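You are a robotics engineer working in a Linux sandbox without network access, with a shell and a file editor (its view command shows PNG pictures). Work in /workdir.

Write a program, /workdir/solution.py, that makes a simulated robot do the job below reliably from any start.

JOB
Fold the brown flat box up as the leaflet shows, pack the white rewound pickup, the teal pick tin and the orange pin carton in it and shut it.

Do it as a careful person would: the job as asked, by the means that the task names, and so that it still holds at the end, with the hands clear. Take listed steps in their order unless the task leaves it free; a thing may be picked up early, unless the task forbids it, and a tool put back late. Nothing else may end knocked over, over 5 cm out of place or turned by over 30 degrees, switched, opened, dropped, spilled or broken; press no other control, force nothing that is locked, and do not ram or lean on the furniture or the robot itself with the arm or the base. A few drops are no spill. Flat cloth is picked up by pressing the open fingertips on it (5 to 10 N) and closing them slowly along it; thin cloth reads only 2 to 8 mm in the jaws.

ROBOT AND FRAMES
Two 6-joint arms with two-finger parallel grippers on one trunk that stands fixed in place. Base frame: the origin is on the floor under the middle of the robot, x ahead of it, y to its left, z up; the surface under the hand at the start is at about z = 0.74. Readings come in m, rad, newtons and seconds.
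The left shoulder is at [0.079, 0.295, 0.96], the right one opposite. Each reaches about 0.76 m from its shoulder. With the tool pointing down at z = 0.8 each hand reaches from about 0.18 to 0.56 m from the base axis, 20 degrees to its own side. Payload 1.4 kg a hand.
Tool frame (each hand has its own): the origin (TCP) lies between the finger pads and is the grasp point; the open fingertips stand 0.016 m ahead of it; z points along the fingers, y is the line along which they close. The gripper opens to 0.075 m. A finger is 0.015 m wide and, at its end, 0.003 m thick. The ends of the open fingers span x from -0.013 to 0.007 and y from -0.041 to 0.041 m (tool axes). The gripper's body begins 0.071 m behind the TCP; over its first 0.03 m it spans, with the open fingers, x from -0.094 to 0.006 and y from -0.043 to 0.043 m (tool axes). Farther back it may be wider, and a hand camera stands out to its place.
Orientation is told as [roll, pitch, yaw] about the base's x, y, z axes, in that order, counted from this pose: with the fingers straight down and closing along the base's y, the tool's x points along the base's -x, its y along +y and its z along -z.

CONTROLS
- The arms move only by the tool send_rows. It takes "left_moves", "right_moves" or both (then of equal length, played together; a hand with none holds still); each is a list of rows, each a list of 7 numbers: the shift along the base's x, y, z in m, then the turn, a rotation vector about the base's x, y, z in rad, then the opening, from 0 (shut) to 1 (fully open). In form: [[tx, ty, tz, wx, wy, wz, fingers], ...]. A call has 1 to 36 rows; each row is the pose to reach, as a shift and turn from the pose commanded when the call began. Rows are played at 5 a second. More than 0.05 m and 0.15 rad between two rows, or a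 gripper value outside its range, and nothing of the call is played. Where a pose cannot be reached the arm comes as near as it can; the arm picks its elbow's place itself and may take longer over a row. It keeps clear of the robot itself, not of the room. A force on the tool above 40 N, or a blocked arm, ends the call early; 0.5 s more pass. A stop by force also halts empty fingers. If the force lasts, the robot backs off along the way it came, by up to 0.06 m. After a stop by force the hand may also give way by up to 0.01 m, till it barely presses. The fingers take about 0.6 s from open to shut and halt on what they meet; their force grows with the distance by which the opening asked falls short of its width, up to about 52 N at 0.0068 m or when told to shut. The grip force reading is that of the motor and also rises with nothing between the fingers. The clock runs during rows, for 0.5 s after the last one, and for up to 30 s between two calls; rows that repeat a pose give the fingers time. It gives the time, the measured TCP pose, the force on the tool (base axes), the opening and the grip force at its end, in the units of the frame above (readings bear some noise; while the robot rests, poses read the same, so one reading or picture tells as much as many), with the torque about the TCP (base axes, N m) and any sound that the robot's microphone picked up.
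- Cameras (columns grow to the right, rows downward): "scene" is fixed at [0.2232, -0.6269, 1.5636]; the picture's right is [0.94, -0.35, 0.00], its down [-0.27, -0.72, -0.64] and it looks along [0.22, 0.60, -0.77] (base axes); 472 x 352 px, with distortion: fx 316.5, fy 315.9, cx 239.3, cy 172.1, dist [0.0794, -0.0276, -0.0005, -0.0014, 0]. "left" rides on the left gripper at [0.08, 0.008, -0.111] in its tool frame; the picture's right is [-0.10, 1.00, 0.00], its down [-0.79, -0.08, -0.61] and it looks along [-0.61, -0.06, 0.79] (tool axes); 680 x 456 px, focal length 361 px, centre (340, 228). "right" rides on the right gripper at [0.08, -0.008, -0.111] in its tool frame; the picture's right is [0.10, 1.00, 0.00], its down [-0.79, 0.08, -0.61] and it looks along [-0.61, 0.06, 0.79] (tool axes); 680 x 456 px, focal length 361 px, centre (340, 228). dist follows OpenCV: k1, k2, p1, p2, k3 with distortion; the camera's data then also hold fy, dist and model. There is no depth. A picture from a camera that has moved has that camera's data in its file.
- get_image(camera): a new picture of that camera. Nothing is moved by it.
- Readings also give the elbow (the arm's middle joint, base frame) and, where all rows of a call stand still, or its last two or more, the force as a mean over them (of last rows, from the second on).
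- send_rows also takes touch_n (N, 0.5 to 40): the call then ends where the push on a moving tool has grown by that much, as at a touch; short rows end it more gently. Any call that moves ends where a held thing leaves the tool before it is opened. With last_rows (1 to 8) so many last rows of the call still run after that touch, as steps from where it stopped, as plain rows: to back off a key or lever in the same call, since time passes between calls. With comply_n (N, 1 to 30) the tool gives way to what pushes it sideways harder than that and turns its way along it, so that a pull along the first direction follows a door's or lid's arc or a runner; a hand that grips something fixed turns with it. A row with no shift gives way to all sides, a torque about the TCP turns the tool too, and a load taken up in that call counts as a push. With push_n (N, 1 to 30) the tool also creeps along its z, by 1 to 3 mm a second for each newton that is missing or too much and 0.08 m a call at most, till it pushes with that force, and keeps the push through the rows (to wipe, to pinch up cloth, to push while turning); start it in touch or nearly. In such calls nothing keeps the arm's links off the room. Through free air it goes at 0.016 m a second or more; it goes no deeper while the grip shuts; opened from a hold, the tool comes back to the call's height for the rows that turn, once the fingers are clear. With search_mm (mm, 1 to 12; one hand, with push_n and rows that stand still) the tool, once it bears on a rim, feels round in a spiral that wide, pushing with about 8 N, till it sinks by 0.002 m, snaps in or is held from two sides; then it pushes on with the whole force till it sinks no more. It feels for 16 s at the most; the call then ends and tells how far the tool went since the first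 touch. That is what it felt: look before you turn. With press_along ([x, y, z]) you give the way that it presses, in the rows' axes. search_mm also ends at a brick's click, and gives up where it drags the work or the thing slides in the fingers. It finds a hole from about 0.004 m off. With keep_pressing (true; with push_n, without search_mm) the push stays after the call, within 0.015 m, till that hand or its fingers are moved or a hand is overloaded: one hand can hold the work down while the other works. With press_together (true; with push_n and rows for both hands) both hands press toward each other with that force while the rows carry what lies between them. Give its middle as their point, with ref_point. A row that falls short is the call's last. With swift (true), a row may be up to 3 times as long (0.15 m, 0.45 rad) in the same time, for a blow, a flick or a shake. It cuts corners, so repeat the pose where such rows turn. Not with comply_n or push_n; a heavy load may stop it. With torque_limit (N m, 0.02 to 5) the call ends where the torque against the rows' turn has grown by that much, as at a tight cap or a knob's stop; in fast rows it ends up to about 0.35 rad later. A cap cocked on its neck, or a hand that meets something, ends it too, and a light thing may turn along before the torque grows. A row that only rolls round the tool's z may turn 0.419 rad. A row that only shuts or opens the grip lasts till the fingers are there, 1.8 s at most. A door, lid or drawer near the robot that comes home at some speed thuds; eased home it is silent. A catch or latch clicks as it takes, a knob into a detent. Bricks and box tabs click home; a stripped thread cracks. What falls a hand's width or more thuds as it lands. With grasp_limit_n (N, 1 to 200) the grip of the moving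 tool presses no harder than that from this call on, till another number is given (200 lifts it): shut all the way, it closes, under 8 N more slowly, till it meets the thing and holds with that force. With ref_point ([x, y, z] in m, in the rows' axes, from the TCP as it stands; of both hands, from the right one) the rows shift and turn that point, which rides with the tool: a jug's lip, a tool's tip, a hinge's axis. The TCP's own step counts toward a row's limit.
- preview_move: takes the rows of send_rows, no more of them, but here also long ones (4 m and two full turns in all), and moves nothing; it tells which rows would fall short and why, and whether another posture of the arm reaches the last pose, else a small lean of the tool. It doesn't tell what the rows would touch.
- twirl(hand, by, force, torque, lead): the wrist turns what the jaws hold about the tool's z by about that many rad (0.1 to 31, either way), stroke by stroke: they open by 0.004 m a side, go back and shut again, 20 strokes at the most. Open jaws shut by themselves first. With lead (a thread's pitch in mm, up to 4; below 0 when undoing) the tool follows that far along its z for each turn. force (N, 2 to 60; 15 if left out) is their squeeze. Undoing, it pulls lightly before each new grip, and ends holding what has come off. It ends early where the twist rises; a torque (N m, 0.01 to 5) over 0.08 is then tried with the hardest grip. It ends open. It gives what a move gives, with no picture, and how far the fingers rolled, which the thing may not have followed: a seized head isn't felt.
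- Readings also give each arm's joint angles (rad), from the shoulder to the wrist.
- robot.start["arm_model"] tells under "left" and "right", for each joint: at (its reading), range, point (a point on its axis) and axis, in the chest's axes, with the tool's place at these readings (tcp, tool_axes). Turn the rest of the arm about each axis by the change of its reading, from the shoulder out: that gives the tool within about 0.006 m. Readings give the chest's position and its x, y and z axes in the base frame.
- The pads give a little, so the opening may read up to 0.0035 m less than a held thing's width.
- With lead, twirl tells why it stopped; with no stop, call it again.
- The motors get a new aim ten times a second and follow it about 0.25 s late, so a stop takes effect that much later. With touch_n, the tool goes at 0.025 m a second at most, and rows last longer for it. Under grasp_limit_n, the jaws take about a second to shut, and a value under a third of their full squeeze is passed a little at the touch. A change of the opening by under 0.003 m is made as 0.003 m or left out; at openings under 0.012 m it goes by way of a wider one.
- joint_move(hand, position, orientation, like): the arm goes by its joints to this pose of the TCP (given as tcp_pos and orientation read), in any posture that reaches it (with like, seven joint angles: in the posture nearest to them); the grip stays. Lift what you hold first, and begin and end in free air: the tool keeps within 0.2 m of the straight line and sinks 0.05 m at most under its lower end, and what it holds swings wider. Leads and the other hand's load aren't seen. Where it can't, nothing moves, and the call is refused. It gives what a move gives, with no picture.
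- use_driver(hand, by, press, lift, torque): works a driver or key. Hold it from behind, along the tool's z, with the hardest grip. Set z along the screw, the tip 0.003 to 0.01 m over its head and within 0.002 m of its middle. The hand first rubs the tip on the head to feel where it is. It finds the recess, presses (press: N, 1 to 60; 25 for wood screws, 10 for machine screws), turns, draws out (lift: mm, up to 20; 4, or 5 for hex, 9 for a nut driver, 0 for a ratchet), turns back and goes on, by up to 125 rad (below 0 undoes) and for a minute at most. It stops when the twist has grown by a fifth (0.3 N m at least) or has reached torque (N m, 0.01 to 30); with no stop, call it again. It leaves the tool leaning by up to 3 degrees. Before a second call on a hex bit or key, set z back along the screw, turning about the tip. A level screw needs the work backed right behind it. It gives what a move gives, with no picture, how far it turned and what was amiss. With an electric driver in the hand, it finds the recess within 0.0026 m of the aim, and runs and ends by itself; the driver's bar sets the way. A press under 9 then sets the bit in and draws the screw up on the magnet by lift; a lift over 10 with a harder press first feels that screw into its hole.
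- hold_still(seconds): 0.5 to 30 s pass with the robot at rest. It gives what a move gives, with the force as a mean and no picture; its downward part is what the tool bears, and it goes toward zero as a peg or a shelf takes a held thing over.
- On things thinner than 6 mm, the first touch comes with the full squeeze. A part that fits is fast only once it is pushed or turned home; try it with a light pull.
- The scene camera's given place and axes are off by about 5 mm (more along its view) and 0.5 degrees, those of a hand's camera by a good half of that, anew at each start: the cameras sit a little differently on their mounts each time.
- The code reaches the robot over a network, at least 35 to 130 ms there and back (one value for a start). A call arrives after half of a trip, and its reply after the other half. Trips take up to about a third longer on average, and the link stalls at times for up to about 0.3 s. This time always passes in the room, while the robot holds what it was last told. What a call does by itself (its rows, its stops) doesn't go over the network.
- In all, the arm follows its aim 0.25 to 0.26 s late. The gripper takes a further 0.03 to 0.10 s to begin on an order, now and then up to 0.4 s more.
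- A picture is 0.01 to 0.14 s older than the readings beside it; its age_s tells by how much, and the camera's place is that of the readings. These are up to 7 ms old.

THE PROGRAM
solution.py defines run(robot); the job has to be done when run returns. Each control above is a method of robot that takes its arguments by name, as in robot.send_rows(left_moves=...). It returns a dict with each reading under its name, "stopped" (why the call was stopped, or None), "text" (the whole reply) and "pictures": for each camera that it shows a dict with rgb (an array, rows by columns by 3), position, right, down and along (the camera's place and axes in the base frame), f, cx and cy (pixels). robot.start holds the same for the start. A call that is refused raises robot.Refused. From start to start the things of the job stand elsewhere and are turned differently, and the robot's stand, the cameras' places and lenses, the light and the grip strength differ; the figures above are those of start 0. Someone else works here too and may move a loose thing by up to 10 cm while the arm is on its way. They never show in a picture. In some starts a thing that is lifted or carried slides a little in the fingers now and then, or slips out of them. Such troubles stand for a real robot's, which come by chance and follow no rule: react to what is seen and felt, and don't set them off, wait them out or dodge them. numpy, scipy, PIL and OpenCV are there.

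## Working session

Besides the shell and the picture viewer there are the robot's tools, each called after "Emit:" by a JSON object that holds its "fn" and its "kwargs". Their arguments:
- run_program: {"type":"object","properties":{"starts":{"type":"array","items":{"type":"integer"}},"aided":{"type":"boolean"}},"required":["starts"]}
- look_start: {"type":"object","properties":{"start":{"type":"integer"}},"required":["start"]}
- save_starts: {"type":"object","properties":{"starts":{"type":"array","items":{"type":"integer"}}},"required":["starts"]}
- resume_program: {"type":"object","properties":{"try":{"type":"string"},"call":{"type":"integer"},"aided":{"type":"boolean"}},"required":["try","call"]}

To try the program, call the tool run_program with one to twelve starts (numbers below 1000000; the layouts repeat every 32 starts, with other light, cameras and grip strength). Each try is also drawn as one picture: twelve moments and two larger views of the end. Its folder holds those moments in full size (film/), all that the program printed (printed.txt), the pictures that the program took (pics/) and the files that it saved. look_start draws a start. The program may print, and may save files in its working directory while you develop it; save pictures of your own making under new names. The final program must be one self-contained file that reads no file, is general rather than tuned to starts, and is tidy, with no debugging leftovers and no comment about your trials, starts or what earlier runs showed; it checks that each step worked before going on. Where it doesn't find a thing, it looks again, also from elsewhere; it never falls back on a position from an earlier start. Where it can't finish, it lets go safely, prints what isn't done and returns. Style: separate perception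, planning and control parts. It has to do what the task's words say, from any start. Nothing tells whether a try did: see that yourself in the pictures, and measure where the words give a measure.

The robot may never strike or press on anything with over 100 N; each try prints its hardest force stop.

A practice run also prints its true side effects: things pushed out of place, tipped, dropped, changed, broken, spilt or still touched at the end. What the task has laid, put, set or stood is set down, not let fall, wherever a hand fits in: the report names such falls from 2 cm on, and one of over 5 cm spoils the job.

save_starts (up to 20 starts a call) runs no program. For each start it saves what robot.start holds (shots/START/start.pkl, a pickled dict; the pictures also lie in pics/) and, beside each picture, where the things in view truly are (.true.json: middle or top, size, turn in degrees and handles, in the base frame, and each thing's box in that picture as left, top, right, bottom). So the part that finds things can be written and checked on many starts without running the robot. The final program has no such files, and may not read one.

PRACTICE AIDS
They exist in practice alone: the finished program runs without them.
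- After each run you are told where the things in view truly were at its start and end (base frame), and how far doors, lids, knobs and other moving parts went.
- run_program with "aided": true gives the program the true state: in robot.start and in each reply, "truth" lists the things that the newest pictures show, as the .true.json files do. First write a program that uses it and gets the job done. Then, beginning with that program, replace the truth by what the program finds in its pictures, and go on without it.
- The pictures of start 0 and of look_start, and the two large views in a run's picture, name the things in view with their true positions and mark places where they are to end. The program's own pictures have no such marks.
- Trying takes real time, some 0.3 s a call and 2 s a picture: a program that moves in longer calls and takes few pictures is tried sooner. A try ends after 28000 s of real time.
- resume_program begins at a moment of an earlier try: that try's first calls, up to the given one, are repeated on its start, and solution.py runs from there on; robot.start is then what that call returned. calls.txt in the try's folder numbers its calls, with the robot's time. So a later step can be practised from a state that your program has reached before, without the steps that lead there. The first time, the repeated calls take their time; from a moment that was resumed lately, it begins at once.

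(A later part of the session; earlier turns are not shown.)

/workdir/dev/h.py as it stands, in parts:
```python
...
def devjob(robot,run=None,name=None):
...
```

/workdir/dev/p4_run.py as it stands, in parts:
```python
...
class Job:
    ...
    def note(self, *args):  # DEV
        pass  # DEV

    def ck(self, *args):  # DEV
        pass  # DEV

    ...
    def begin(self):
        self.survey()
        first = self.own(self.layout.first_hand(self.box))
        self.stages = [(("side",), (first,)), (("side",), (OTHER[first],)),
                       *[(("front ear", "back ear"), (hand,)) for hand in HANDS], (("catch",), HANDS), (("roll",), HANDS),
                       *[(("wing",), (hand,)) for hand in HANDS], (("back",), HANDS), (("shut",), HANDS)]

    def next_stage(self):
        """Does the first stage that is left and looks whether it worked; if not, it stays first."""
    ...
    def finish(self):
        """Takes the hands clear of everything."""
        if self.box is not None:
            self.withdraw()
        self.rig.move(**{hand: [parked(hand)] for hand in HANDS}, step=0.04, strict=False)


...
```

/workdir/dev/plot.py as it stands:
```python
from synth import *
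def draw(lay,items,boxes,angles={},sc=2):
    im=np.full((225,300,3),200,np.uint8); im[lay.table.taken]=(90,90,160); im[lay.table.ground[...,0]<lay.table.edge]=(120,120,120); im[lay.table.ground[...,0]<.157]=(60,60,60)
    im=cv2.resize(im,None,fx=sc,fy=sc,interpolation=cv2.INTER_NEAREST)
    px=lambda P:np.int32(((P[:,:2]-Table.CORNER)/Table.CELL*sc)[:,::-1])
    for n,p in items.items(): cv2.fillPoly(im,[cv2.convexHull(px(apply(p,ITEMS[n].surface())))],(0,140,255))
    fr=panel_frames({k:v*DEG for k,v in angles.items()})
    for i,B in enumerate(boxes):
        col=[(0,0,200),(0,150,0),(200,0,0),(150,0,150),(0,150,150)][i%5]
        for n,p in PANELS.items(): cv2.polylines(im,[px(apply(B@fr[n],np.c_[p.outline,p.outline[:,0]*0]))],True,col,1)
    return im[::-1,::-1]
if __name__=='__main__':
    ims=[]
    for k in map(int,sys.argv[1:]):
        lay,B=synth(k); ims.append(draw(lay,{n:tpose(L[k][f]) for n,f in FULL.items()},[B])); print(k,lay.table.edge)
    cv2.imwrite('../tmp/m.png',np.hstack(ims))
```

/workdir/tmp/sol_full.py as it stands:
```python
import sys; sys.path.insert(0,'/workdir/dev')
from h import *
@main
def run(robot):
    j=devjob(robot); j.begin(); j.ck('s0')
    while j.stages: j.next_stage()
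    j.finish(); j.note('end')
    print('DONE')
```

View /workdir/tmp/m.png

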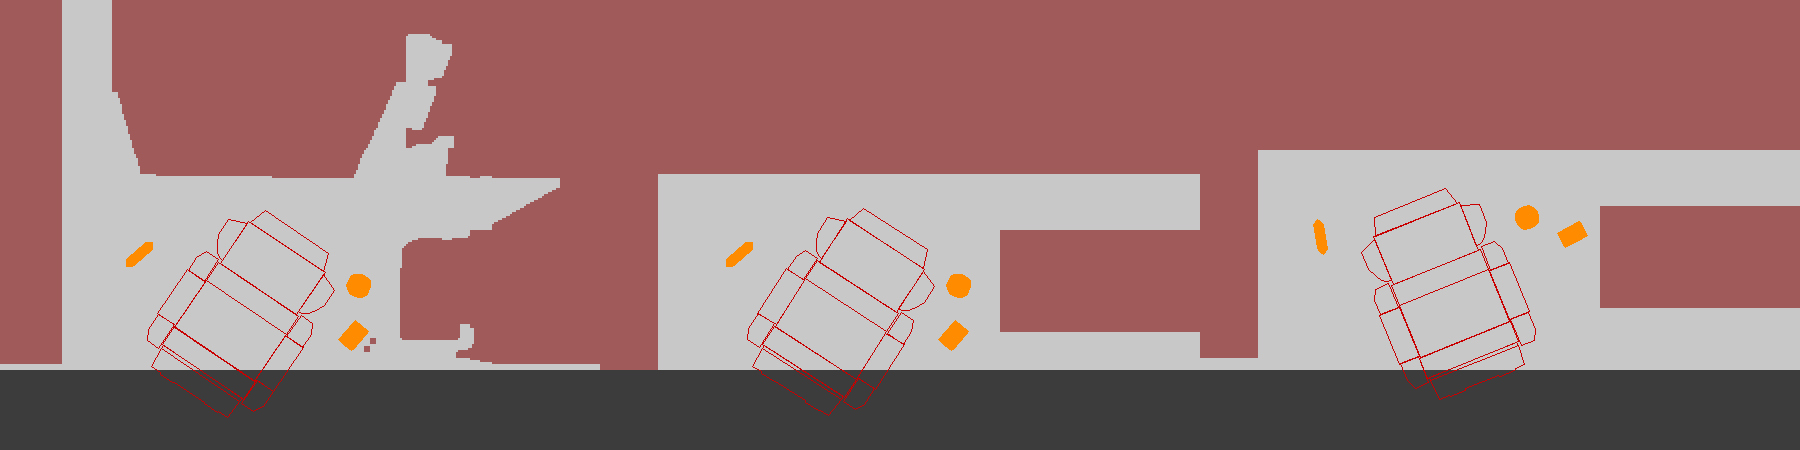

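```bash
cd /workdir
cat > solution.py <<'E'
import sys; sys.path.insert(0,'/workdir/dev')
from h import *
import p4_run
p4_run.ATTEMPTS=3
@main
def run(robot):
    j=devjob(robot); j.begin(); j.ck('s0')
    while j.stages: j.next_stage()
    j.finish(); j.note('end')
    print('DONE')
E
cp solution.py tmp/sol_full.py
```

```text
(no output)
```

Emit:
{"fn": "run_program", "kwargs": {"starts": [33,46,32,35,36,41,42,52], "aided": true}}

```text
start 33: the program ran to its end; ended at 790 s after 276 calls; force stops 0; side effects: none; picture: runs/080_start33/film.png
truly, at the start (base frame, m): brown flat box middle [0.384, 0.104, 0.741], turned 84.0 degrees; white rewound pickup middle [0.479, 0.301, 0.749], turned 19.0 degrees; brown flat box inside top [0.382, 0.104, 0.743], turned 84.0 degrees; teal pick tin middle [0.436, -0.117, 0.748], turned 3.0 degrees; orange pin carton middle [0.578, -0.157, 0.748], turned 166.0 degrees; brown flat box right back ear middle [0.319, 0.23, 0.741], turned to 0.0 degrees (shut 90.0, open 0.0); brown flat box right side middle [0.397, 0.222, 0.741], turned to -0.0 degrees (shut 90.0, open 0.0); brown flat box right lid wing middle [0.243, 0.227, 0.741], turned to 0.0 degrees (shut 90.0, open 0.0); brown flat box back wall middle [0.306, 0.112, 0.741], turned to -0.0 degrees (shut 90.0, open 0.0); black amplifier knob middle [0.35, -0.42, 0.749], turned -130.0 degrees; rectifier valve middle [0.408, -0.331, 0.794], turned -55.0 degrees; black amplifier knob middle [0.35, -0.48, 0.749], turned -105.0 degrees; brown flat box lid middle [0.234, 0.12, 0.741], turned to -0.0 degrees (shut 90.0, open 0.0); brown flat box right front ear middle [0.476, 0.213, 0.741], turned to -0.0 degrees (shut 90.0, open 0.0); small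 valve middle [0.408, -0.279, 0.778], turned -90.0 degrees; brown flat box lid flap middle [0.165, 0.128, 0.741], turned to -0.0 degrees (shut 90.0, open 0.0)
truly, at the end (base frame, m): brown flat box inside top [0.384, 0.052, 0.743], turned -79.0 degrees; rectifier valve middle [0.408, -0.331, 0.794], turned -55.0 degrees; small valve middle [0.408, -0.279, 0.778], turned -90.0 degrees; black amplifier knob middle [0.35, -0.42, 0.749], turned -130.0 degrees; power valve middle [0.47, -0.331, 0.788], turned -70.0 degrees; white power lead middle [0.316, 0.45, 0.742]; small valve middle [0.47, -0.279, 0.778], turned -90.0 degrees; brown flat box left side middle [0.363, 0.146, 0.763], turned to 89.7 degrees (shut 90.0, open 0.0); brown flat box left lid wing middle [0.369, 0.141, 0.767], turned to 98.5 degrees (shut 90.0, open 0.0); black amplifier knob middle [0.35, -0.48, 0.749], turned -105.0 degrees; white power plug middle [0.427, 0.426, 0.745], turned 90.0 degrees; valve block middle [0.47, -0.305, 0.749], turned -90.0 degrees; power valve middle [0.532, -0.331, 0.788], turned -120.0 degrees; white power plug middle [0.427, 0.474, 0.745], turned 90.0 degrees; brown flat box wall top middle [0.329, 0.041, 0.785], turned to 82.1 degrees (shut 90.0, open 0.0); brown flat box lid middle [0.389, 0.053, 0.783], turned to 94.9 degrees (shut 90.0, open 0.0)
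truly, parts that move: brown flat box right back ear turns from 90 (shut) to 0 (open) degrees: 0 at the start, -76.9 to 146.9 on the way, 89.3 at the end; brown flat box right side turns from 90 (shut) to 0 (open) degrees: -0 at the start, -0.1 to 160.2 on the way, 89.9 at the end; brown flat box right lid wing turns from 90 (shut) to 0 (open) degrees: 0 at the start, 0 to 172 on the way, 101.3 at the end; brown flat box back wall turns from 90 (shut) to 0 (open) degrees: -0 at the start, -0.6 to 90.6 on the way, 87.3 at the end; brown flat box lid turns from 90 (shut) to 0 (open) degrees: -0 at the start, -0.7 to 95 on the way, 94.9 at the end; brown flat box right front ear turns from 90 (shut) to 0 (open) degrees: -0 at the start, -77 to 146.8 on the way, 89.5 at the end; brown flat box lid flap turns from 90 (shut) to 0 (open) degrees: -0 at the start, -0 to 121 on the way, 84.7 at the end; brown flat box left back ear turns from 90 (shut) to 0 (open) degrees: 0 at the start, -77.6 to 146.1 on the way, 89.3 at the end
DONE

start 46: the program ran to its end; ended at 91 s after 36 calls; force stops 0; side effects: none; picture: runs/080_start46/film.png
truly, at the start (base frame, m): brown flat box middle [0.489, -0.052, 0.741], turned 83.0 degrees; white rewound pickup middle [0.452, 0.113, 0.749], turned 16.0 degrees; brown flat box inside top [0.487, -0.052, 0.743], turned 83.0 degrees; teal pick tin middle [0.526, -0.282, 0.748], turned -173.0 degrees; orange pin carton middle [0.336, -0.343, 0.748], turned -140.0 degrees; brown flat box right lid wing middle [0.348, 0.072, 0.741], turned to 0.0 degrees (shut 90.0, open 0.0); brown flat box lid flap middle [0.27, -0.027, 0.741], turned to 0.0 degrees (shut 90.0, open 0.0); brown flat box lid middle [0.338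, -0.035, 0.741], turned to -0.0 degrees (shut 90.0, open 0.0); brown flat box left lid wing middle [0.324, -0.141, 0.741], turned to 0.0 degrees (shut 90.0, open 0.0); brown flat box left back ear middle [0.398, -0.16, 0.741], turned to 0.0 degrees (shut 90.0, open 0.0); brown flat box right back ear middle [0.425, 0.074, 0.741], turned to 0.0 degrees (shut 90.0, open 0.0); brown flat box back wall middle [0.411, -0.043, 0.741], turned to -0.0 degrees (shut 90.0, open 0.0); brown flat box left side middle [0.475, -0.169, 0.741], turned to 0.0 degrees (shut 90.0, open 0.0); small valve middle [0.408, -0.429, 0.778], turned -90.0 degrees; brown flat box right side middle [0.502, 0.065, 0.741], turned to 0.0 degrees (shut 90.0, open 0.0); small valve middle [0.47, -0.429, 0.778], turned -90.0 degrees
truly, at the end (base frame, m): brown flat box middle [0.489, -0.052, 0.741], turned 83.0 degrees; white rewound pickup middle [0.452, 0.113, 0.749], turned 16.0 degrees; brown flat box inside top [0.487, -0.052, 0.743], turned 83.0 degrees; teal pick tin middle [0.526, -0.282, 0.748], turned -173.0 degrees; orange pin carton middle [0.336, -0.343, 0.748], turned -140.0 degrees; small valve middle [0.47, -0.429, 0.778], turned -90.0 degrees; small valve middle [0.532, -0.429, 0.778], turned -90.0 degrees; white power plug middle [0.427, 0.276, 0.745], turned 90.0 degrees; power valve middle [0.47, -0.481, 0.788], turned -70.0 degrees; power valve middle [0.532, -0.481, 0.788], turned -120.0 degrees; brown flat box left front ear middle [0.555, -0.178, 0.741], turned to -0.0 degrees (shut 90.0, open 0.0); brown flat box left side middle [0.475, -0.169, 0.741], turned to 0.0 degrees (shut 90.0, open 0.0); valve block middle [0.47, -0.455, 0.749], turned -90.0 degrees; brown flat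 box right side middle [0.502, 0.065, 0.741], turned to 0.0 degrees (shut 90.0, open 0.0); rectifier valve middle [0.408, -0.481, 0.794], turned -55.0 degrees; brown flat box right back ear middle [0.425, 0.074, 0.741], turned to 0.0 degrees (shut 90.0, open 0.0)
truly, parts that move: brown flat box right lid wing turns from 90 (shut) to 0 (open) degrees: 0 at the start, 0 to 0 on the way, 0 at the end; brown flat box lid flap turns from 90 (shut) to 0 (open) degrees: 0 at the start, 0 to 0 on the way, 0 at the end; brown flat box lid turns from 90 (shut) to 0 (open) degrees: -0 at the start, -0 to -0 on the way, -0 at the end; brown flat box left lid wing turns from 90 (shut) to 0 (open) degrees: 0 at the start, 0 to 0 on the way, 0 at the end; brown flat box left back ear turns from 90 (shut) to 0 (open) degrees: 0 at the start, 0 to 0 on the way, 0 at the end; brown flat box right back ear turns from 90 (shut) to 0 (open) degrees: 0 at the start, 0 to 0 on the way, 0 at the end; brown flat box back wall turns from 90 (shut) to 0 (open) degrees: -0 at the start, -0 to -0 on the way, -0 at the end; brown flat box left side turns from 90 (shut) to 0 (open) degrees: 0 at the start, 0 to 0 on the way, 0 at the end
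GIVEUP the box isn't to be seen

start 32: the program ran to its end; ended at 796 s after 278 calls; force stops 1, the hardest at 46 N; side effects: none; picture: runs/080_start32/film.png
truly, at the start (base frame, m): brown flat box middle [0.477, 0.103, 0.741], turned -76.0 degrees; white rewound pickup middle [0.553, 0.322, 0.749], turned 48.0 degrees; brown flat box inside top [0.478, 0.104, 0.743], turned -76.0 degrees; teal pick tin middle [0.643, -0.079, 0.748], turned -15.0 degrees; orange pin carton middle [0.522, -0.093, 0.748], turned 164.0 degrees; brown flat box right front ear middle [0.428, -0.031, 0.741], turned to -0.0 degrees (shut 90.0, open 0.0); small valve middle [0.458, -0.229, 0.778], turned -90.0 degrees; brown flat box left front ear middle [0.37, 0.198, 0.741], turned to -0.0 degrees (shut 90.0, open 0.0); brown flat box inner wall middle [0.353, 0.072, 0.741], turned to -0.0 degrees (shut 90.0, open 0.0); rectifier valve middle [0.458, -0.281, 0.794], turned -55.0 degrees; brown flat box wall top middle [0.377, 0.078, 0.741], turned to -0.0 degrees (shut 90.0, open 0.0); brown flat box left side middle [0.448, 0.218, 0.741], turned to 0.0 degrees (shut 90.0, open 0.0); brown flat box front wall middle [0.401, 0.084, 0.741], turned to -0.0 degrees (shut 90.0, open 0.0); small valve middle [0.52, -0.229, 0.778], turned -90.0 degrees; brown flat box right side middle [0.506, -0.011, 0.741], turned to 0.0 degrees (shut 90.0, open 0.0); power valve middle [0.52, -0.281, 0.788], turned -70.0 degrees
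truly, at the end (base frame, m): brown flat box inside top [0.396, 0.066, 0.743], turned -88.0 degrees; rectifier valve middle [0.458, -0.281, 0.794], turned -55.0 degrees; black amplifier knob middle [0.4, -0.37, 0.749], turned -130.0 degrees; black amplifier knob middle [0.4, -0.43, 0.749], turned -105.0 degrees; brown flat box left side middle [0.391, 0.162, 0.763], turned to 90.0 degrees (shut 90.0, open 0.0); brown flat box left lid wing middle [0.396, 0.156, 0.766], turned to 98.7 degrees (shut 90.0, open 0.0); power valve middle [0.52, -0.281, 0.788], turned -70.0 degrees; small valve middle [0.52, -0.229, 0.778], turned -90.0 degrees; brown flat box wall top middle [0.34, 0.064, 0.785], turned to 89.8 degrees (shut 90.0, open 0.0); valve block middle [0.52, -0.255, 0.749], turned -90.0 degrees; brown flat box front wall middle [0.337, 0.064, 0.763], turned to 89.3 degrees (shut 90.0, open 0.0); brown flat box inner wall middle [0.344, 0.064, 0.763], turned to 89.2 degrees (shut 90.0, open 0.0); brown flat box lid flap middle [0.349, 0.064, 0.761], turned to 83.2 degrees (shut 90.0, open 0.0); brown flat box lid middle [0.401, 0.066, 0.781], turned to 96.3 degrees (shut 90.0, open 0.0); power valve middle [0.582, -0.281, 0.788], turned -120.0 degrees; small valve middle [0.582, -0.229, 0.778], turned -90.0 degrees
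truly, parts that move: brown flat box right front ear turns from 90 (shut) to 0 (open) degrees: -0 at the start, -77.6 to 148.3 on the way, 89.5 at the end; brown flat box left front ear turns from 90 (shut) to 0 (open) degrees: -0 at the start, -77.7 to 147.4 on the way, 89.5 at the end; brown flat box inner wall turns from 90 (shut) to 0 (open) degrees: -0 at the start, -3 to 109 on the way, 89.2 at the end; brown flat box wall top turns from 90 (shut) to 0 (open) degrees: -0 at the start, -3.1 to 98.2 on the way, 89.8 at the end; brown flat box left side turns from 90 (shut) to 0 (open) degrees: 0 at the start, 0 to 160.5 on the way, 90 at the end; brown flat box front wall turns from 90 (shut) to 0 (open) degrees: -0 at the start, -0.8 to 90.6 on the way, 89.3 at the end; brown flat box right side turns from 90 (shut) to 0 (open) degrees: 0 at the start, 0 to 160.4 on the way, 90.3 at the end; brown flat box back wall turns from 90 (shut) to 0 (open) degrees: -0 at the start, -0.6 to 90.6 on the way, 87.4 at the end
DONE

start 35: the program ran to its end; ended at 785 s after 283 calls; force stops 0; side effects: none; picture: runs/080_start35/film.png
truly, at the start (base frame, m): brown flat box middle [0.379, -0.007, 0.741], turned -126.0 degrees; white rewound pickup middle [0.543, 0.232, 0.749], turned -48.0 degrees; brown flat box inside top [0.38, -0.008, 0.743], turned -126.0 degrees; teal pick tin middle [0.59, -0.22, 0.748], turned 158.0 degrees; orange pin carton middle [0.387, -0.249, 0.748], turned -114.0 degrees; brown flat box right back ear middle [0.371, -0.148, 0.741], turned to 0.0 degrees (shut 90.0, open 0.0); brown flat box right lid wing middle [0.438, -0.185, 0.741], turned to 0.0 degrees (shut 90.0, open 0.0); brown flat box right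 side middle [0.308, -0.102, 0.741], turned to 0.0 degrees (shut 90.0, open 0.0); small valve middle [0.408, -0.329, 0.778], turned -90.0 degrees; small valve middle [0.47, -0.329, 0.778], turned -90.0 degrees; rectifier valve middle [0.408, -0.381, 0.794], turned -55.0 degrees; brown flat box back wall middle [0.442, -0.054, 0.741], turned to -0.0 degrees (shut 90.0, open 0.0); brown flat box right front ear middle [0.244, -0.054, 0.741], turned to -0.0 degrees (shut 90.0, open 0.0); brown flat box inner wall middle [0.276, 0.069, 0.741], turned to -0.0 degrees (shut 90.0, open 0.0); brown flat box wall top middle [0.296, 0.054, 0.741], turned to -0.0 degrees (shut 90.0, open 0.0); brown flat box lid middle [0.5, -0.097, 0.741], turned to -0.0 degrees (shut 90.0, open 0.0)
truly, at the end (base frame, m): brown flat box inside top [0.372, -0.003, 0.743], turned -100.0 degrees; rectifier valve middle [0.408, -0.381, 0.794], turned -55.0 degrees; small valve middle [0.408, -0.329, 0.778], turned -90.0 degrees; small valve middle [0.47, -0.329, 0.778], turned -90.0 degrees; power valve middle [0.47, -0.381, 0.788], turned -70.0 degrees; black amplifier knob middle [0.35, -0.47, 0.749], turned -130.0 degrees; valve block middle [0.47, -0.355, 0.749], turned -90.0 degrees; brown flat box right side middle [0.353, -0.098, 0.763], turned to 90.0 degrees (shut 90.0, open 0.0); small valve middle [0.532, -0.329, 0.778], turned -90.0 degrees; power valve middle [0.532, -0.381, 0.788], turned -120.0 degrees; brown flat box right lid wing middle [0.36, -0.092, 0.766], turned to 98.2 degrees (shut 90.0, open 0.0); black amplifier knob middle [0.35, -0.53, 0.749], turned -105.0 degrees; brown flat box left side middle [0.387, 0.092, 0.763], turned to 90.0 degrees (shut 90.0, open 0.0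); brown flat box right front ear middle [0.306, -0.062, 0.763], turned to 89.5 degrees (shut 90.0, open 0.0); brown flat box left lid wing middle [0.392, 0.084, 0.766], turned to 100.7 degrees (shut 90.0, open 0.0); brown flat box wall top middle [0.318, 0.007, 0.785], turned to 82.9 degrees (shut 90.0, open 0.0)
truly, parts that move: brown flat box right back ear turns from 90 (shut) to 0 (open) degrees: 0 at the start, -75.4 to 149.6 on the way, 89.4 at the end; brown flat box right lid wing turns from 90 (shut) to 0 (open) degrees: 0 at the start, 0 to 172 on the way, 98.2 at the end; brown flat box right side turns from 90 (shut) to 0 (open) degrees: 0 at the start, 0 to 159.8 on the way, 90 at the end; brown flat box back wall turns from 90 (shut) to 0 (open) degrees: -0 at the start, -0.2 to 90.6 on the way, 87.4 at the end; brown flat box right front ear turns from 90 (shut) to 0 (open) degrees: -0 at the start, -75.5 to 147.6 on the way, 89.5 at the end; brown flat box inner wall turns from 90 (shut) to 0 (open) degrees: -0 at the start, -0 to 107.8 on the way, 96.1 at the end; brown flat box wall top turns from 90 (shut) to 0 (open) degrees: -0 at the start, -0 to 98.4 on the way, 82.9 at the end; brown flat box lid turns from 90 (shut) to 0 (open) degrees: -0 at the start, -2.4 to 96.3 on the way, 96.3 at the end
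DONE

start 36: the program ran to its end; ended at 734 s after 259 calls; force stops 0; side effects: none; picture: runs/080_start36/film.png
truly, at the start (base frame, m): brown flat box middle [0.339, 0.144, 0.741], turned -118.0 degrees; white rewound pickup middle [0.441, 0.35, 0.749], turned 154.0 degrees; brown flat box inside top [0.34, 0.143, 0.743], turned -118.0 degrees; teal pick tin middle [0.478, -0.133, 0.748], turned -8.0 degrees; orange pin carton middle [0.375, -0.131, 0.748], turned 67.0 degrees; valve amplifier middle [0.45, -0.49, 0.796], turned -90.0 degrees; black amplifier knob middle [0.3, -0.43, 0.749], turned -105.0 degrees; brown flat box left front ear middle [0.324, 0.285, 0.741], turned to -0.0 degrees (shut 90.0, open 0.0); brown flat box front wall middle [0.27, 0.181, 0.741], turned to -0.0 degrees (shut 90.0, open 0.0); brown flat box wall top middle [0.248, 0.192, 0.741], turned to -0.0 degrees (shut 90.0, open 0.0); brown flat box left side middle [0.394, 0.248, 0.741], turned to 0.0 degrees (shut 90.0, open 0.0); black amplifier knob middle [0.3, -0.37, 0.749], turned -130.0 degrees; brown flat box inner wall middle [0.226, 0.204, 0.741], turned to -0.0 degrees (shut 90.0, open 0.0); rectifier valve middle [0.358, -0.281, 0.794], turned -55.0 degrees; power valve middle [0.42, -0.281, 0.788], turned -70.0 degrees; power valve middle [0.482, -0.281, 0.788], turned -120.0 degrees
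truly, at the end (base frame, m): brown flat box inside top [0.39, 0.064, 0.743], turned -89.0 degrees; rectifier valve middle [0.358, -0.281, 0.794], turned -55.0 degrees; small valve middle [0.358, -0.229, 0.778], turned -90.0 degrees; power valve middle [0.42, -0.281, 0.788], turned -70.0 degrees; black amplifier knob middle [0.3, -0.37, 0.749], turned -130.0 degrees; small valve middle [0.42, -0.229, 0.778], turned -90.0 degrees; black amplifier knob middle [0.3, -0.43, 0.749], turned -105.0 degrees; valve block middle [0.42, -0.255, 0.749], turned -90.0 degrees; power valve middle [0.482, -0.281, 0.788], turned -120.0 degrees; small valve middle [0.482, -0.229, 0.778], turned -90.0 degrees; brown flat box left side middle [0.386, 0.161, 0.763], turned to 89.9 degrees (shut 90.0, open 0.0); brown flat box left lid wing middle [0.392, 0.154, 0.766], turned to 98.6 degrees (shut 90.0, open 0.0); white power plug middle [0.377, 0.476, 0.745], turned 90.0 degrees; white power lead middle [0.266, 0.5, 0.742]; valve amplifier middle [0.45, -0.49, 0.796], turned -90.0 degrees; white power plug middle [0.377, 0.524, 0.745], turned 90.0 degrees
truly, parts that move: brown flat box left front ear turns from 90 (shut) to 0 (open) degrees: -0 at the start, -77.9 to 148 on the way, 89.5 at the end; brown flat box front wall turns from 90 (shut) to 0 (open) degrees: -0 at the start, -0.7 to 90.6 on the way, 89.4 at the end; brown flat box wall top turns from 90 (shut) to 0 (open) degrees: -0 at the start, -0 to 97.9 on the way, 81 at the end; brown flat box left side turns from 90 (shut) to 0 (open) degrees: 0 at the start, 0 to 160.5 on the way, 89.9 at the end; brown flat box inner wall turns from 90 (shut) to 0 (open) degrees: -0 at the start, -0 to 110.9 on the way, 97.9 at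 the end; brown flat box right front ear turns from 90 (shut) to 0 (open) degrees: -0 at the start, -76.8 to 147.1 on the way, 89.5 at the end; brown flat box right side turns from 90 (shut) to 0 (open) degrees: 0 at the start, 0 to 160.2 on the way, 89.9 at the end; brown flat box back wall turns from 90 (shut) to 0 (open) degrees: -0 at the start, -0.2 to 90.6 on the way, 87.4 at the end
DONE

start 41: the program ran to its end; ended at 797 s after 285 calls; force stops 0; side effects: none; picture: runs/080_start41/film.png
truly, at the start (base frame, m): brown flat box middle [0.461, 0.076, 0.741], turned -106.0 degrees; white rewound pickup middle [0.577, 0.268, 0.749], turned 140.0 degrees; brown flat box inside top [0.462, 0.075, 0.743], turned -106.0 degrees; teal pick tin middle [0.645, -0.135, 0.748], turned 115.0 degrees; orange pin carton middle [0.365, -0.152, 0.748], turned -164.0 degrees; brown flat box left front ear middle [0.417, 0.212, 0.741], turned to -0.0 degrees (shut 90.0, open 0.0); brown flat box inner wall middle [0.338, 0.112, 0.741], turned to -0.0 degrees (shut 90.0, open 0.0); brown flat box wall top middle [0.362, 0.105, 0.741], turned to -0.0 degrees (shut 90.0, open 0.0); brown flat box right front ear middle [0.35, -0.015, 0.741], turned to -0.0 degrees (shut 90.0, open 0.0); brown flat box front wall middle [0.385, 0.098, 0.741], turned to -0.0 degrees (shut 90.0, open 0.0); brown flat box right side middle [0.427, -0.038, 0.741], turned to 0.0 degrees (shut 90.0, open 0.0); brown flat box left side middle [0.494, 0.189, 0.741], turned to 0.0 degrees (shut 90.0, open 0.0); brown flat box right back ear middle [0.502, -0.059, 0.741], turned to 0.0 degrees (shut 90.0, open 0.0); small valve middle [0.458, -0.279, 0.778], turned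 -90.0 degrees; rectifier valve middle [0.458, -0.331, 0.794], turned -55.0 degrees; brown flat box left back ear middle [0.568, 0.167, 0.741], turned to 0.0 degrees (shut 90.0, open 0.0)
truly, at the end (base frame, m): brown flat box inside top [0.402, 0.063, 0.743], turned -90.0 degrees; rectifier valve middle [0.458, -0.331, 0.794], turned -55.0 degrees; small valve middle [0.458, -0.279, 0.778], turned -90.0 degrees; black amplifier knob middle [0.4, -0.42, 0.749], turned -130.0 degrees; brown flat box left side middle [0.401, 0.16, 0.763], turned to 90.0 degrees (shut 90.0, open 0.0); power valve middle [0.52, -0.331, 0.788], turned -70.0 degrees; brown flat box left lid wing middle [0.406, 0.153, 0.766], turned to 98.9 degrees (shut 90.0, open 0.0); small valve middle [0.52, -0.279, 0.778], turned -90.0 degrees; black amplifier knob middle [0.4, -0.48, 0.749], turned -105.0 degrees; valve block middle [0.52, -0.305, 0.749], turned -90.0 degrees; brown flat box wall top middle [0.346, 0.064, 0.785], turned to 83.1 degrees (shut 90.0, open 0.0); brown flat box front wall middle [0.343, 0.064, 0.763], turned to 89.3 degrees (shut 90.0, open 0.0); power valve middle [0.582, -0.331, 0.788], turned -120.0 degrees; brown flat box inner wall middle [0.35, 0.064, 0.764], turned to 95.9 degrees (shut 90.0, open 0.0); brown flat box lid flap middle [0.355, 0.064, 0.761], turned to 83.2 degrees (shut 90.0, open 0.0); small valve middle [0.582, -0.279, 0.778], turned -90.0 degrees
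truly, parts that move: brown flat box left front ear turns from 90 (shut) to 0 (open) degrees: -0 at the start, -76.5 to 148.3 on the way, 89.5 at the end; brown flat box inner wall turns from 90 (shut) to 0 (open) degrees: -0 at the start, -3.5 to 108.9 on the way, 95.9 at the end; brown flat box wall top turns from 90 (shut) to 0 (open) degrees: -0 at the start, -4 to 98.4 on the way, 83.1 at the end; brown flat box right front ear turns from 90 (shut) to 0 (open) degrees: -0 at the start, -76.7 to 147.8 on the way, 89.5 at the end; brown flat box front wall turns from 90 (shut) to 0 (open) degrees: -0 at the start, -0.8 to 90.6 on the way, 89.3 at the end; brown flat box right side turns from 90 (shut) to 0 (open) degrees: 0 at the start, 0 to 160.2 on the way, 90.4 at the end; brown flat box left side turns from 90 (shut) to 0 (open) degrees: 0 at the start, 0 to 160.1 on the way, 90 at the end; brown flat box right back ear turns from 90 (shut) to 0 (open) degrees: 0 at the start, -76.7 to 148.3 on the way, 89.4 at the end
DONE

start 42: the program ran to its end; ended at 584 s after 199 calls; force stops 0; side effects: none; picture: runs/080_start42/film.png
truly, at the start (base frame, m): brown flat box middle [0.459, 0.084, 0.741], turned -68.0 degrees; white rewound pickup middle [0.438, 0.286, 0.749], turned -42.0 degrees; brown flat box inside top [0.461, 0.085, 0.743], turned -68.0 degrees; teal pick tin middle [0.489, -0.183, 0.748], turned 30.0 degrees; orange pin carton middle [0.38, -0.166, 0.748], turned 117.0 degrees; black amplifier knob middle [0.4, -0.48, 0.749], turned -105.0 degrees; brown flat box left front ear middle [0.34, 0.163, 0.741], turned to -0.0 degrees (shut 90.0, open 0.0); brown flat box left side middle [0.414, 0.193, 0.741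], turned to 0.0 degrees (shut 90.0, open 0.0); black amplifier knob middle [0.4, -0.42, 0.749], turned -130.0 degrees; brown flat box left back ear middle [0.486, 0.223, 0.741], turned to 0.0 degrees (shut 90.0, open 0.0); rectifier valve middle [0.458, -0.331, 0.794], turned -55.0 degrees; brown flat box front wall middle [0.387, 0.054, 0.741], turned to -0.0 degrees (shut 90.0, open 0.0); brown flat box wall top middle [0.364, 0.045, 0.741], turned to -0.0 degrees (shut 90.0, open 0.0); brown flat box inner wall middle [0.341, 0.036, 0.741], turned to -0.0 degrees (shut 90.0, open 0.0); valve amplifier middle [0.55, -0.54, 0.796], turned -90.0 degrees; power valve middle [0.52, -0.331, 0.788], turned -70.0 degrees
truly, at the end (base frame, m): brown flat box middle [0.417, 0.056, 0.742], turned -82.0 degrees; white rewound pickup middle [0.438, 0.286, 0.749], turned -42.0 degrees; brown flat box inside top [0.419, 0.056, 0.743], turned -82.0 degrees; teal pick tin middle [0.489, -0.183, 0.748], turned 30.0 degrees; orange pin carton middle [0.38, -0.166, 0.748], turned 117.0 degrees; brown flat box right side middle [0.43, -0.039, 0.763], turned to 90.0 degrees (shut 90.0, open 0.0); brown flat box left side middle [0.404, 0.152, 0.763], turned to 90.0 degrees (shut 90.0, open 0.0); brown flat box right back ear middle [0.483, -0.008, 0.763], turned to 82.4 degrees (shut 90.0, open 0.0); brown flat box left back ear middle [0.463, 0.136, 0.763], turned to 82.4 degrees (shut 90.0, open 0.0); brown flat box wall top middle [0.364, 0.049, 0.785], turned to 80.0 degrees (shut 90.0, open 0.0); brown flat box inner wall middle [0.368, 0.049, 0.765], turned to 98.9 degrees (shut 90.0, open 0.0); brown flat box front wall middle [0.361, 0.048, 0.763], turned to 89.4 degrees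 (shut 90.0, open 0.0); brown flat box right lid wing middle [0.582, -0.01, 0.757], turned to 103.5 degrees (shut 90.0, open 0.0); brown flat box back wall middle [0.495, 0.067, 0.742], turned to -0.1 degrees (shut 90.0, open 0.0); brown flat box left lid wing middle [0.557, 0.165, 0.757], turned to 101.5 degrees (shut 90.0, open 0.0); small valve middle [0.458, -0.279, 0.778], turned -90.0 degrees
truly, parts that move: brown flat box left front ear turns from 90 (shut) to 0 (open) degrees: -0 at the start, -76.1 to 146.2 on the way, 89.6 at the end; brown flat box left side turns from 90 (shut) to 0 (open) degrees: 0 at the start, 0 to 160 on the way, 90 at the end; brown flat box left back ear turns from 90 (shut) to 0 (open) degrees: 0 at the start, -76.1 to 144.7 on the way, 82.4 at the end; brown flat box front wall turns from 90 (shut) to 0 (open) degrees: -0 at the start, -1.7 to 90.6 on the way, 89.4 at the end; brown flat box wall top turns from 90 (shut) to 0 (open) degrees: -0 at the start, -0 to 98.3 on the way, 80 at the end; brown flat box inner wall turns from 90 (shut) to 0 (open) degrees: -0 at the start, -0 to 110.8 on the way, 98.9 at the end; brown flat box back wall turns from 90 (shut) to 0 (open) degrees: -0 at the start, -0.2 to 3 on the way, -0.1 at the end; brown flat box right front ear turns from 90 (shut) to 0 (open) degrees: -0 at the start, -77.5 to 146.8 on the way, 89.6 at the end
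GIVEUP the step 'wing' fails

start 52: the program ran to its end; ended at 226 s after 89 calls; force stops 0; side effects: none; picture: runs/080_start52/film.png
truly, at the start (base frame, m): brown flat box middle [0.273, 0.091, 0.741], turned -68.0 degrees; white rewound pickup middle [0.426, 0.359, 0.749], turned -171.0 degrees; brown flat box inside top [0.275, 0.092, 0.743], turned -68.0 degrees; teal pick tin middle [0.465, -0.054, 0.748], turned -21.0 degrees; orange pin carton middle [0.431, -0.145, 0.748], turned -61.0 degrees; rectifier valve middle [0.308, -0.281, 0.794], turned -55.0 degrees; black amplifier knob middle [0.25, -0.43, 0.749], turned -105.0 degrees; black amplifier knob middle [0.25, -0.37, 0.749], turned -130.0 degrees; valve amplifier middle [0.4, -0.49, 0.796], turned -90.0 degrees; power valve middle [0.37, -0.281, 0.788], turned -70.0 degrees; brown flat box left back ear middle [0.301, 0.229, 0.741], turned to 0.0 degrees (shut 90.0, open 0.0); power valve middle [0.432, -0.281, 0.788], turned -120.0 degrees; small valve middle [0.308, -0.229, 0.778], turned -90.0 degrees; brown flat box left lid wing middle [0.375, 0.248, 0.741], turned to 0.0 degrees (shut 90.0, open 0.0); small valve middle [0.37, -0.229, 0.778], turned -90.0 degrees; brown flat box left side middle [0.229, 0.201, 0.741], turned to 0.0 degrees (shut 90.0, open 0.0)
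truly, at the end (base frame, m): brown flat box middle [0.368, 0.095, 0.741], turned -50.0 degrees; white rewound pickup middle [0.426, 0.359, 0.749], turned -171.0 degrees; brown flat box inside top [0.369, 0.096, 0.743], turned -50.0 degrees; teal pick tin middle [0.465, -0.054, 0.748], turned -21.0 degrees; orange pin carton middle [0.431, -0.145, 0.748], turned -61.0 degrees; brown flat box right front ear middle [0.386, -0.04, 0.763], turned to -41.5 degrees (shut 90.0, open 0.0); brown flat box right side middle [0.43, 0.021, 0.763], turned to 88.9 degrees (shut 90.0, open 0.0); brown flat box right back ear middle [0.495, 0.055, 0.763], turned to -41.6 degrees (shut 90.0, open 0.0); small valve middle [0.432, -0.229, 0.778], turned -90.0 degrees; brown flat box left back ear middle [0.352, 0.235, 0.743], turned to 0.2 degrees (shut 90.0, open 0.0); small valve middle [0.37, -0.229, 0.778], turned -90.0 degrees; brown flat box left side middle [0.292, 0.186, 0.743], turned to 2.8 degrees (shut 90.0, open 0.0); power valve middle [0.432, -0.281, 0.788], turned -120.0 degrees; brown flat box left lid wing middle [0.417, 0.276, 0.742], turned to 0.0 degrees (shut 90.0, open 0.0); valve block middle [0.37, -0.255, 0.749], turned -90.0 degrees; brown flat box left front ear middle [0.231, 0.134, 0.743], turned to 0.2 degrees (shut 90.0, open 0.0)
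truly, parts that move: brown flat box left back ear turns from 90 (shut) to 0 (open) degrees: 0 at the start, 0 to 0.3 on the way, 0.2 at the end; brown flat box left lid wing turns from 90 (shut) to 0 (open) degrees: 0 at the start, 0 to 0 on the way, 0 at the end; brown flat box left side turns from 90 (shut) to 0 (open) degrees: 0 at the start, 0 to 5.3 on the way, 2.8 at the end; brown flat box back wall turns from 90 (shut) to 0 (open) degrees: -0 at the start, -0 to 0.5 on the way, 0.1 at the end; brown flat box front wall turns from 90 (shut) to 0 (open) degrees: -0 at the start, -0 to 0.2 on the way, 0.2 at the end; brown flat box lid turns from 90 (shut) to 0 (open) degrees: -0 at the start, -0.1 to 0.4 on the way, 0.1 at the end; brown flat box wall top turns from 90 (shut) to 0 (open) degrees: -0 at the start, -0 to -0 on the way, 0 at the end; brown flat box right side turns from 90 (shut) to 0 (open) degrees: 0 at the start, 0 to 160.3 on the way, 88.9 at the end
GIVEUP the step 'side' fails
```

```bash
cd /workdir; cat > tmp/sh2.sh <<'E'
#!/bin/bash
# usage: sh2.sh run from-pattern nlines width
sed -n "/$2/,\$p" /workdir/runs/$1/log.txt | head -${3:-30} | sed -E 's/ (LS|RS)=(89|9[0-3]) / /g; s/ (LS|RS)=(89|9[0-3]) / /g; s/ (lfe|rfe|lbe|rbe)=(8[0-9]|90|-4[0-9]|-3[89])\b//g; s/ FW=(89|90)//; s/ box\[[^]]*\] -?[0-9]+ t0//; s/, /,/g; s/tip//g' | cut -c1-${4:-150}
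E
chmod +x tmp/sh2.sh; echo == 46; tmp/sh2.sh 080_start46 mounts 12 260; echo == 42; tmp/sh2.sh 080_start42 "^wing" 34; echo == 52;  tmp/sh2.sh 080_start52 "^carry" 30 170; echo == 32; grep -B3 -A12 "STOP" runs/080_start32/log.txt | cut -c1-220 | sed -E 's/ (lfe|rfe|lbe|rbe|LS|RS)=-?[0-9]+//g; s/ box\[[^]]*\] -?[0-9]+ t0//; s/, /,/g'
```

```text
== 46
mounts [1.0,1.0]
misfits [31.8 35.1 17.7 18.1 16.1 13.3 21.6 53.2 11.4 20.1 17.1  5.3]
fits [(9,0.09),(55,0.29),(11,0.05),(21,0.16),(4,0.04),(3,0.04),(32,0.15),(37,0.21),(8,0.04),(20,0.1),(21,0.09),(0,0.0)] 53.24251766116151 [ 610.7 -174.3] -115.98028467451452
items {'pickup': array([411.,116.]),'tin': array([ 528.,-329.]),'carton': array([ 344.,-363.])} 0.212
  [30] fit side r n19 s0.08 d[-35.8,-159.2,1.7] 8.1 
  [32] fit side r n25 s0.11 d[-36.4,-177.2,-0.8] 2.9 
  [35] fit side l n32 s0.49 d[90.4,-62.0,0.6] 15.7 
GIVEUP the box isn't to be seen
== 42
wing left 0
[139] 406s touch: IW=99 |l [-134.2,165.4,1.1] P[0.1,1.4,-6.2] w0
[140] 408s push: IW=99 |l [-124.0,163.8,2.1] P[12.7,0.8,-6.1] w0
[141] 410s bite: IW=99 |l [-80.6,162.4,4.3] P[1.2,0.1,-0.0] w0
[142] 413s caught 41 126: IW=99 |l [-24.3,164.2,32.9] P[0.1,0.4,-1.1] w0
wing: the fingers lost the edge
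[142] 413s setback: IW=99 |l [-24.3,164.2,32.9] P[0.1,0.4,-1.1] w0 |r [47.0,143.0,-6.6] P[-2.9,-0.2,-13.6] w0
  [150] fit wing l n219 s0.95 d[-1.0,-0.3,-0.3] -0.1 lw?=2/0
wing left 1
[152] 436s touch: IW=99 |l [-135.5,164.9,-0.8] P[0.3,1.1,-5.0] w0
[153] 438s push: IW=99 |l [-125.0,163.1,-0.7] P[13.3,1.3,-6.6] w0
[154] 441s bite: IW=99 |l [-125.8,163.7,0.4] P[14.3,1.1,-5.3] w0
[155] 444s caught 41 40: IW=99 lw=41 |l [-117.2,163.8,23.0] P[13.3,0.6,-4.0] w0
[156] 451s peak: IW=99 lw=172 |l [-67.6,160.3,2.1] P[1.2,-1.5,-8.2] w0
  [162] fit wing l n226 s0.95 d[-0.4,1.0,0.0] 0.1 lw?=101/102
  [165] fit wing r n195 s1.01 d[-2.8,-1.9,-1.1] 0.2 
wing right 0
[167] 483s touch: IW=99 lw=102 |r [135.0,164.2,-1.6] P[0.1,0.6,-3.6] w0
[168] 485s push: IW=99 lw=102 |r [123.4,162.6,-1.8] P[-12.1,0.5,-4.8] w0
[169] 488s bite: IW=99 lw=102 |r [124.6,163.4,-0.7] P[-13.9,0.4,-4.0] w0
[170] 491s caught 41 43: IW=99 lw=102 rw=44 |r [114.9,163.7,23.0] P[-12.6,0.1,-3.4] w0
[171] 498s peak: IW=99 lw=102 rw=172 |r [65.7,158.5,-0.2] P[-0.9,-1.4,-9.1] w0
  [177] fit wing r n243 s0.99 d[0.1,1.0,-0.2] -0.1 rw?=68/102
wing: not yet as it should be: right wing
  [180] fit wing r n248 s0.99 d[1.6,0.7,0.1] -0.2 rw?=67/102
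wing right 1
[182] 535s peak: IW=99 lw=102 rw=172 |r [62.0,155.9,0.5] P[-1.0,0.7,-10.8] w0
  [188] fit wing r n251 s0.98 d[-0.3,-0.2,-0.5] 0.1 rw?=67/103
wing: not yet as it should be: right wing
  [191] fit wing r n250 s0.98 d[-0.1,-0.0,-0.6] 0.0 rw?=67/103
wing right 2
[193] 568s peak: IW=99 lw=102 rw=172 |r [61.9,155.2,0.3] P[-0.2,-0.8,-8.8] w0
  [199] fit wing r n248 s1.00 d[-0.3,-0.1,-0.8] 0.0 rw?=66/104
wing: not yet as it should be: right wing
== 52
carry right [360.   96.7] -50.0
  [45] fit side r n182 s0.92 d[0.6,-0.7,0.2] -0.1 
[47] 127s gripped: |r [97.6,7.6,20.2] P[0.2,-0.5,2.7] w2
[48] 130s drawn: box[369,95,744] -50 t1 |r [126.2,128.5,22.3] P[-0.1,0.5,-1.2] w2
  [53] fit side l n191 s0.99 d[-2.2,-0.1,-0.2] 0.6 
side left 0
[55] 145s touch: |l [-147.0,0.7,1.3] P[1.5,-3.1,-10.6] w0
[56] 147s push: |l [-135.7,2.0,2.5] P[13.9,-2.0,-8.7] w0
[57] 149s bite: |l [-135.9,1.9,2.7] P[13.8,-2.0,-7.1] w0
[58] 152s caught 41 106: LS=2 |l [-84.1,15.1,31.7] P[-0.5,0.6,1.0] w0
side: the fingers lost the edge
[58] 152s setback: LS=2 |l [-84.1,15.1,31.7] P[-0.5,0.6,1.0] w0 |r [46.2,-5.3,-2.8] P[-3.5,-0.5,-12.4] w0
  [66] fit side l n191 s0.97 d[-0.3,-0.2,0.1] -0.1 LS?=6/2 lfe?=-1/0 lbe?=-1/0
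side left 1
[68] 177s touch: LS=2 |l [-147.6,-0.1,1.7] P[1.2,-2.7,-10.0] w0
[69] 179s push: LS=2 |l [-135.8,1.3,2.8] P[14.2,-2.0,-9.4] w0
[70] 182s bite: LS=4 |l [-136.0,1.2,4.2] P[14.5,-2.6,-8.9] w0
[71] 184s caught 41 108: LS=2 |l [-83.2,15.5,32.9] P[-0.1,0.3,0.4] w0
side: the fingers lost the edge
[71] 184s setback: LS=2 |l [-83.2,15.5,32.9] P[-0.1,0.3,0.4] w0 |r [46.4,-4.1,-3.5] P[-3.6,-0.4,-12.8] w0
  [79] fit side l n193 s0.99 d[0.1,-0.0,0.1] -0.0 LS?=4/2 lfe?=-0/0 lbe?=-1/0
side left 2
[81] 209s touch: LS=2 |l [-147.0,-0.4,1.4] P[0.8,-2.2,-9.1] w0
[82] 211s push: LS=5 |l [-136.4,2.0,4.7] P[15.2,-4.2,-14.4] w0
[83] 214s bite: LS=2 |l [-136.7,2.0,2.8] P[14.2,-2.4,-8.1] w0
[84] 217s caught 41 107: LS=3 |l [-84.7,15.6,30.8] P[-0.5,0.6,1.5] w0
side: the fingers lost the edge
[84] 217s setback: LS=3 |l [-84.7,15.6,30.8] P[-0.5,0.6,1.5] w0 |r [45.9,-3.8,-3.3] P[-3.9,-0.1,-13.5] w0
GIVEUP the step 'side' fails
== 32
  [196] fit back l n163 s0.64 d[2.0,-0.3,-0.3] 0.2 BW?=5/39 lid?=30/1 flap?=53/67 lw=118/99
back left 1
back: stopped in row 16 (right hand): the force on the tool passed its limit at 46 N (the readings are from after the stop); the commanded pose is now the measured one
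[197] 622s setback: FW=90 top=90 IW=89 BW=39 flap=67 lw=99 |l tip[-106.0,71.6,185.7] P[0.0,0.0,0.0] w0 |r tip[62.2,-51.8,47.5] P[0.0,0.0,0.0] w30 STOP stopped i
  [204] fit back l n224 s0.89 d[-1.8,17.2,-0.8] 5.8 BW?=29/39 lid?=12/0 flap?=63/67 lw=109/99
  [207] fit back l n228 s0.95 d[-1.0,1.2,-0.5] 0.3 BW?=35/39 lid?=5/0 flap?=65/67 lw=121/99
carton right [-3.7 -1.2]
[214] 664s picked: BW=39 rw=102 |r tip[176.8,100.4,1.5] P[-0.2,-0.2,1.2] w33
[215] 667s over: FW=89 top=90 IW=89 BW=39 |r tip[-11.2,4.6,60.1] P[0.1,-0.6,2.0] w33
[217] 670s put: FW=89 top=90 IW=89 BW=39 |r tip[-10.5,3.0,4.7] P[0.1,-0.1,-0.1] w33
  [220] fit side r n170 s0.94 d[-1.0,0.7,0.8] 0.1 rw=110/102
[220] 676s packed: FW=89 top=90 IW=89 BW=39 flap=67 rw=102 |r tip[91.0,-14.1,146.2] P[-0.6,-0.6,3.0] w0
  in box carton [-10.    6.9] 91.8373858316908 1.0767133678242167
tin right [-7.6 -3.1]
[230] 696s picked: BW=39 flap=67 rw=102 |r tip[181.5,217.6,1.8] P[-0.2,0.0,0.4] w47
[231] 700s over: FW=89 top=90 IW=89 BW=39 rw=102 |r tip[46.4,3.2,58.9] P[0.1,-1.7,3.0] w47
```

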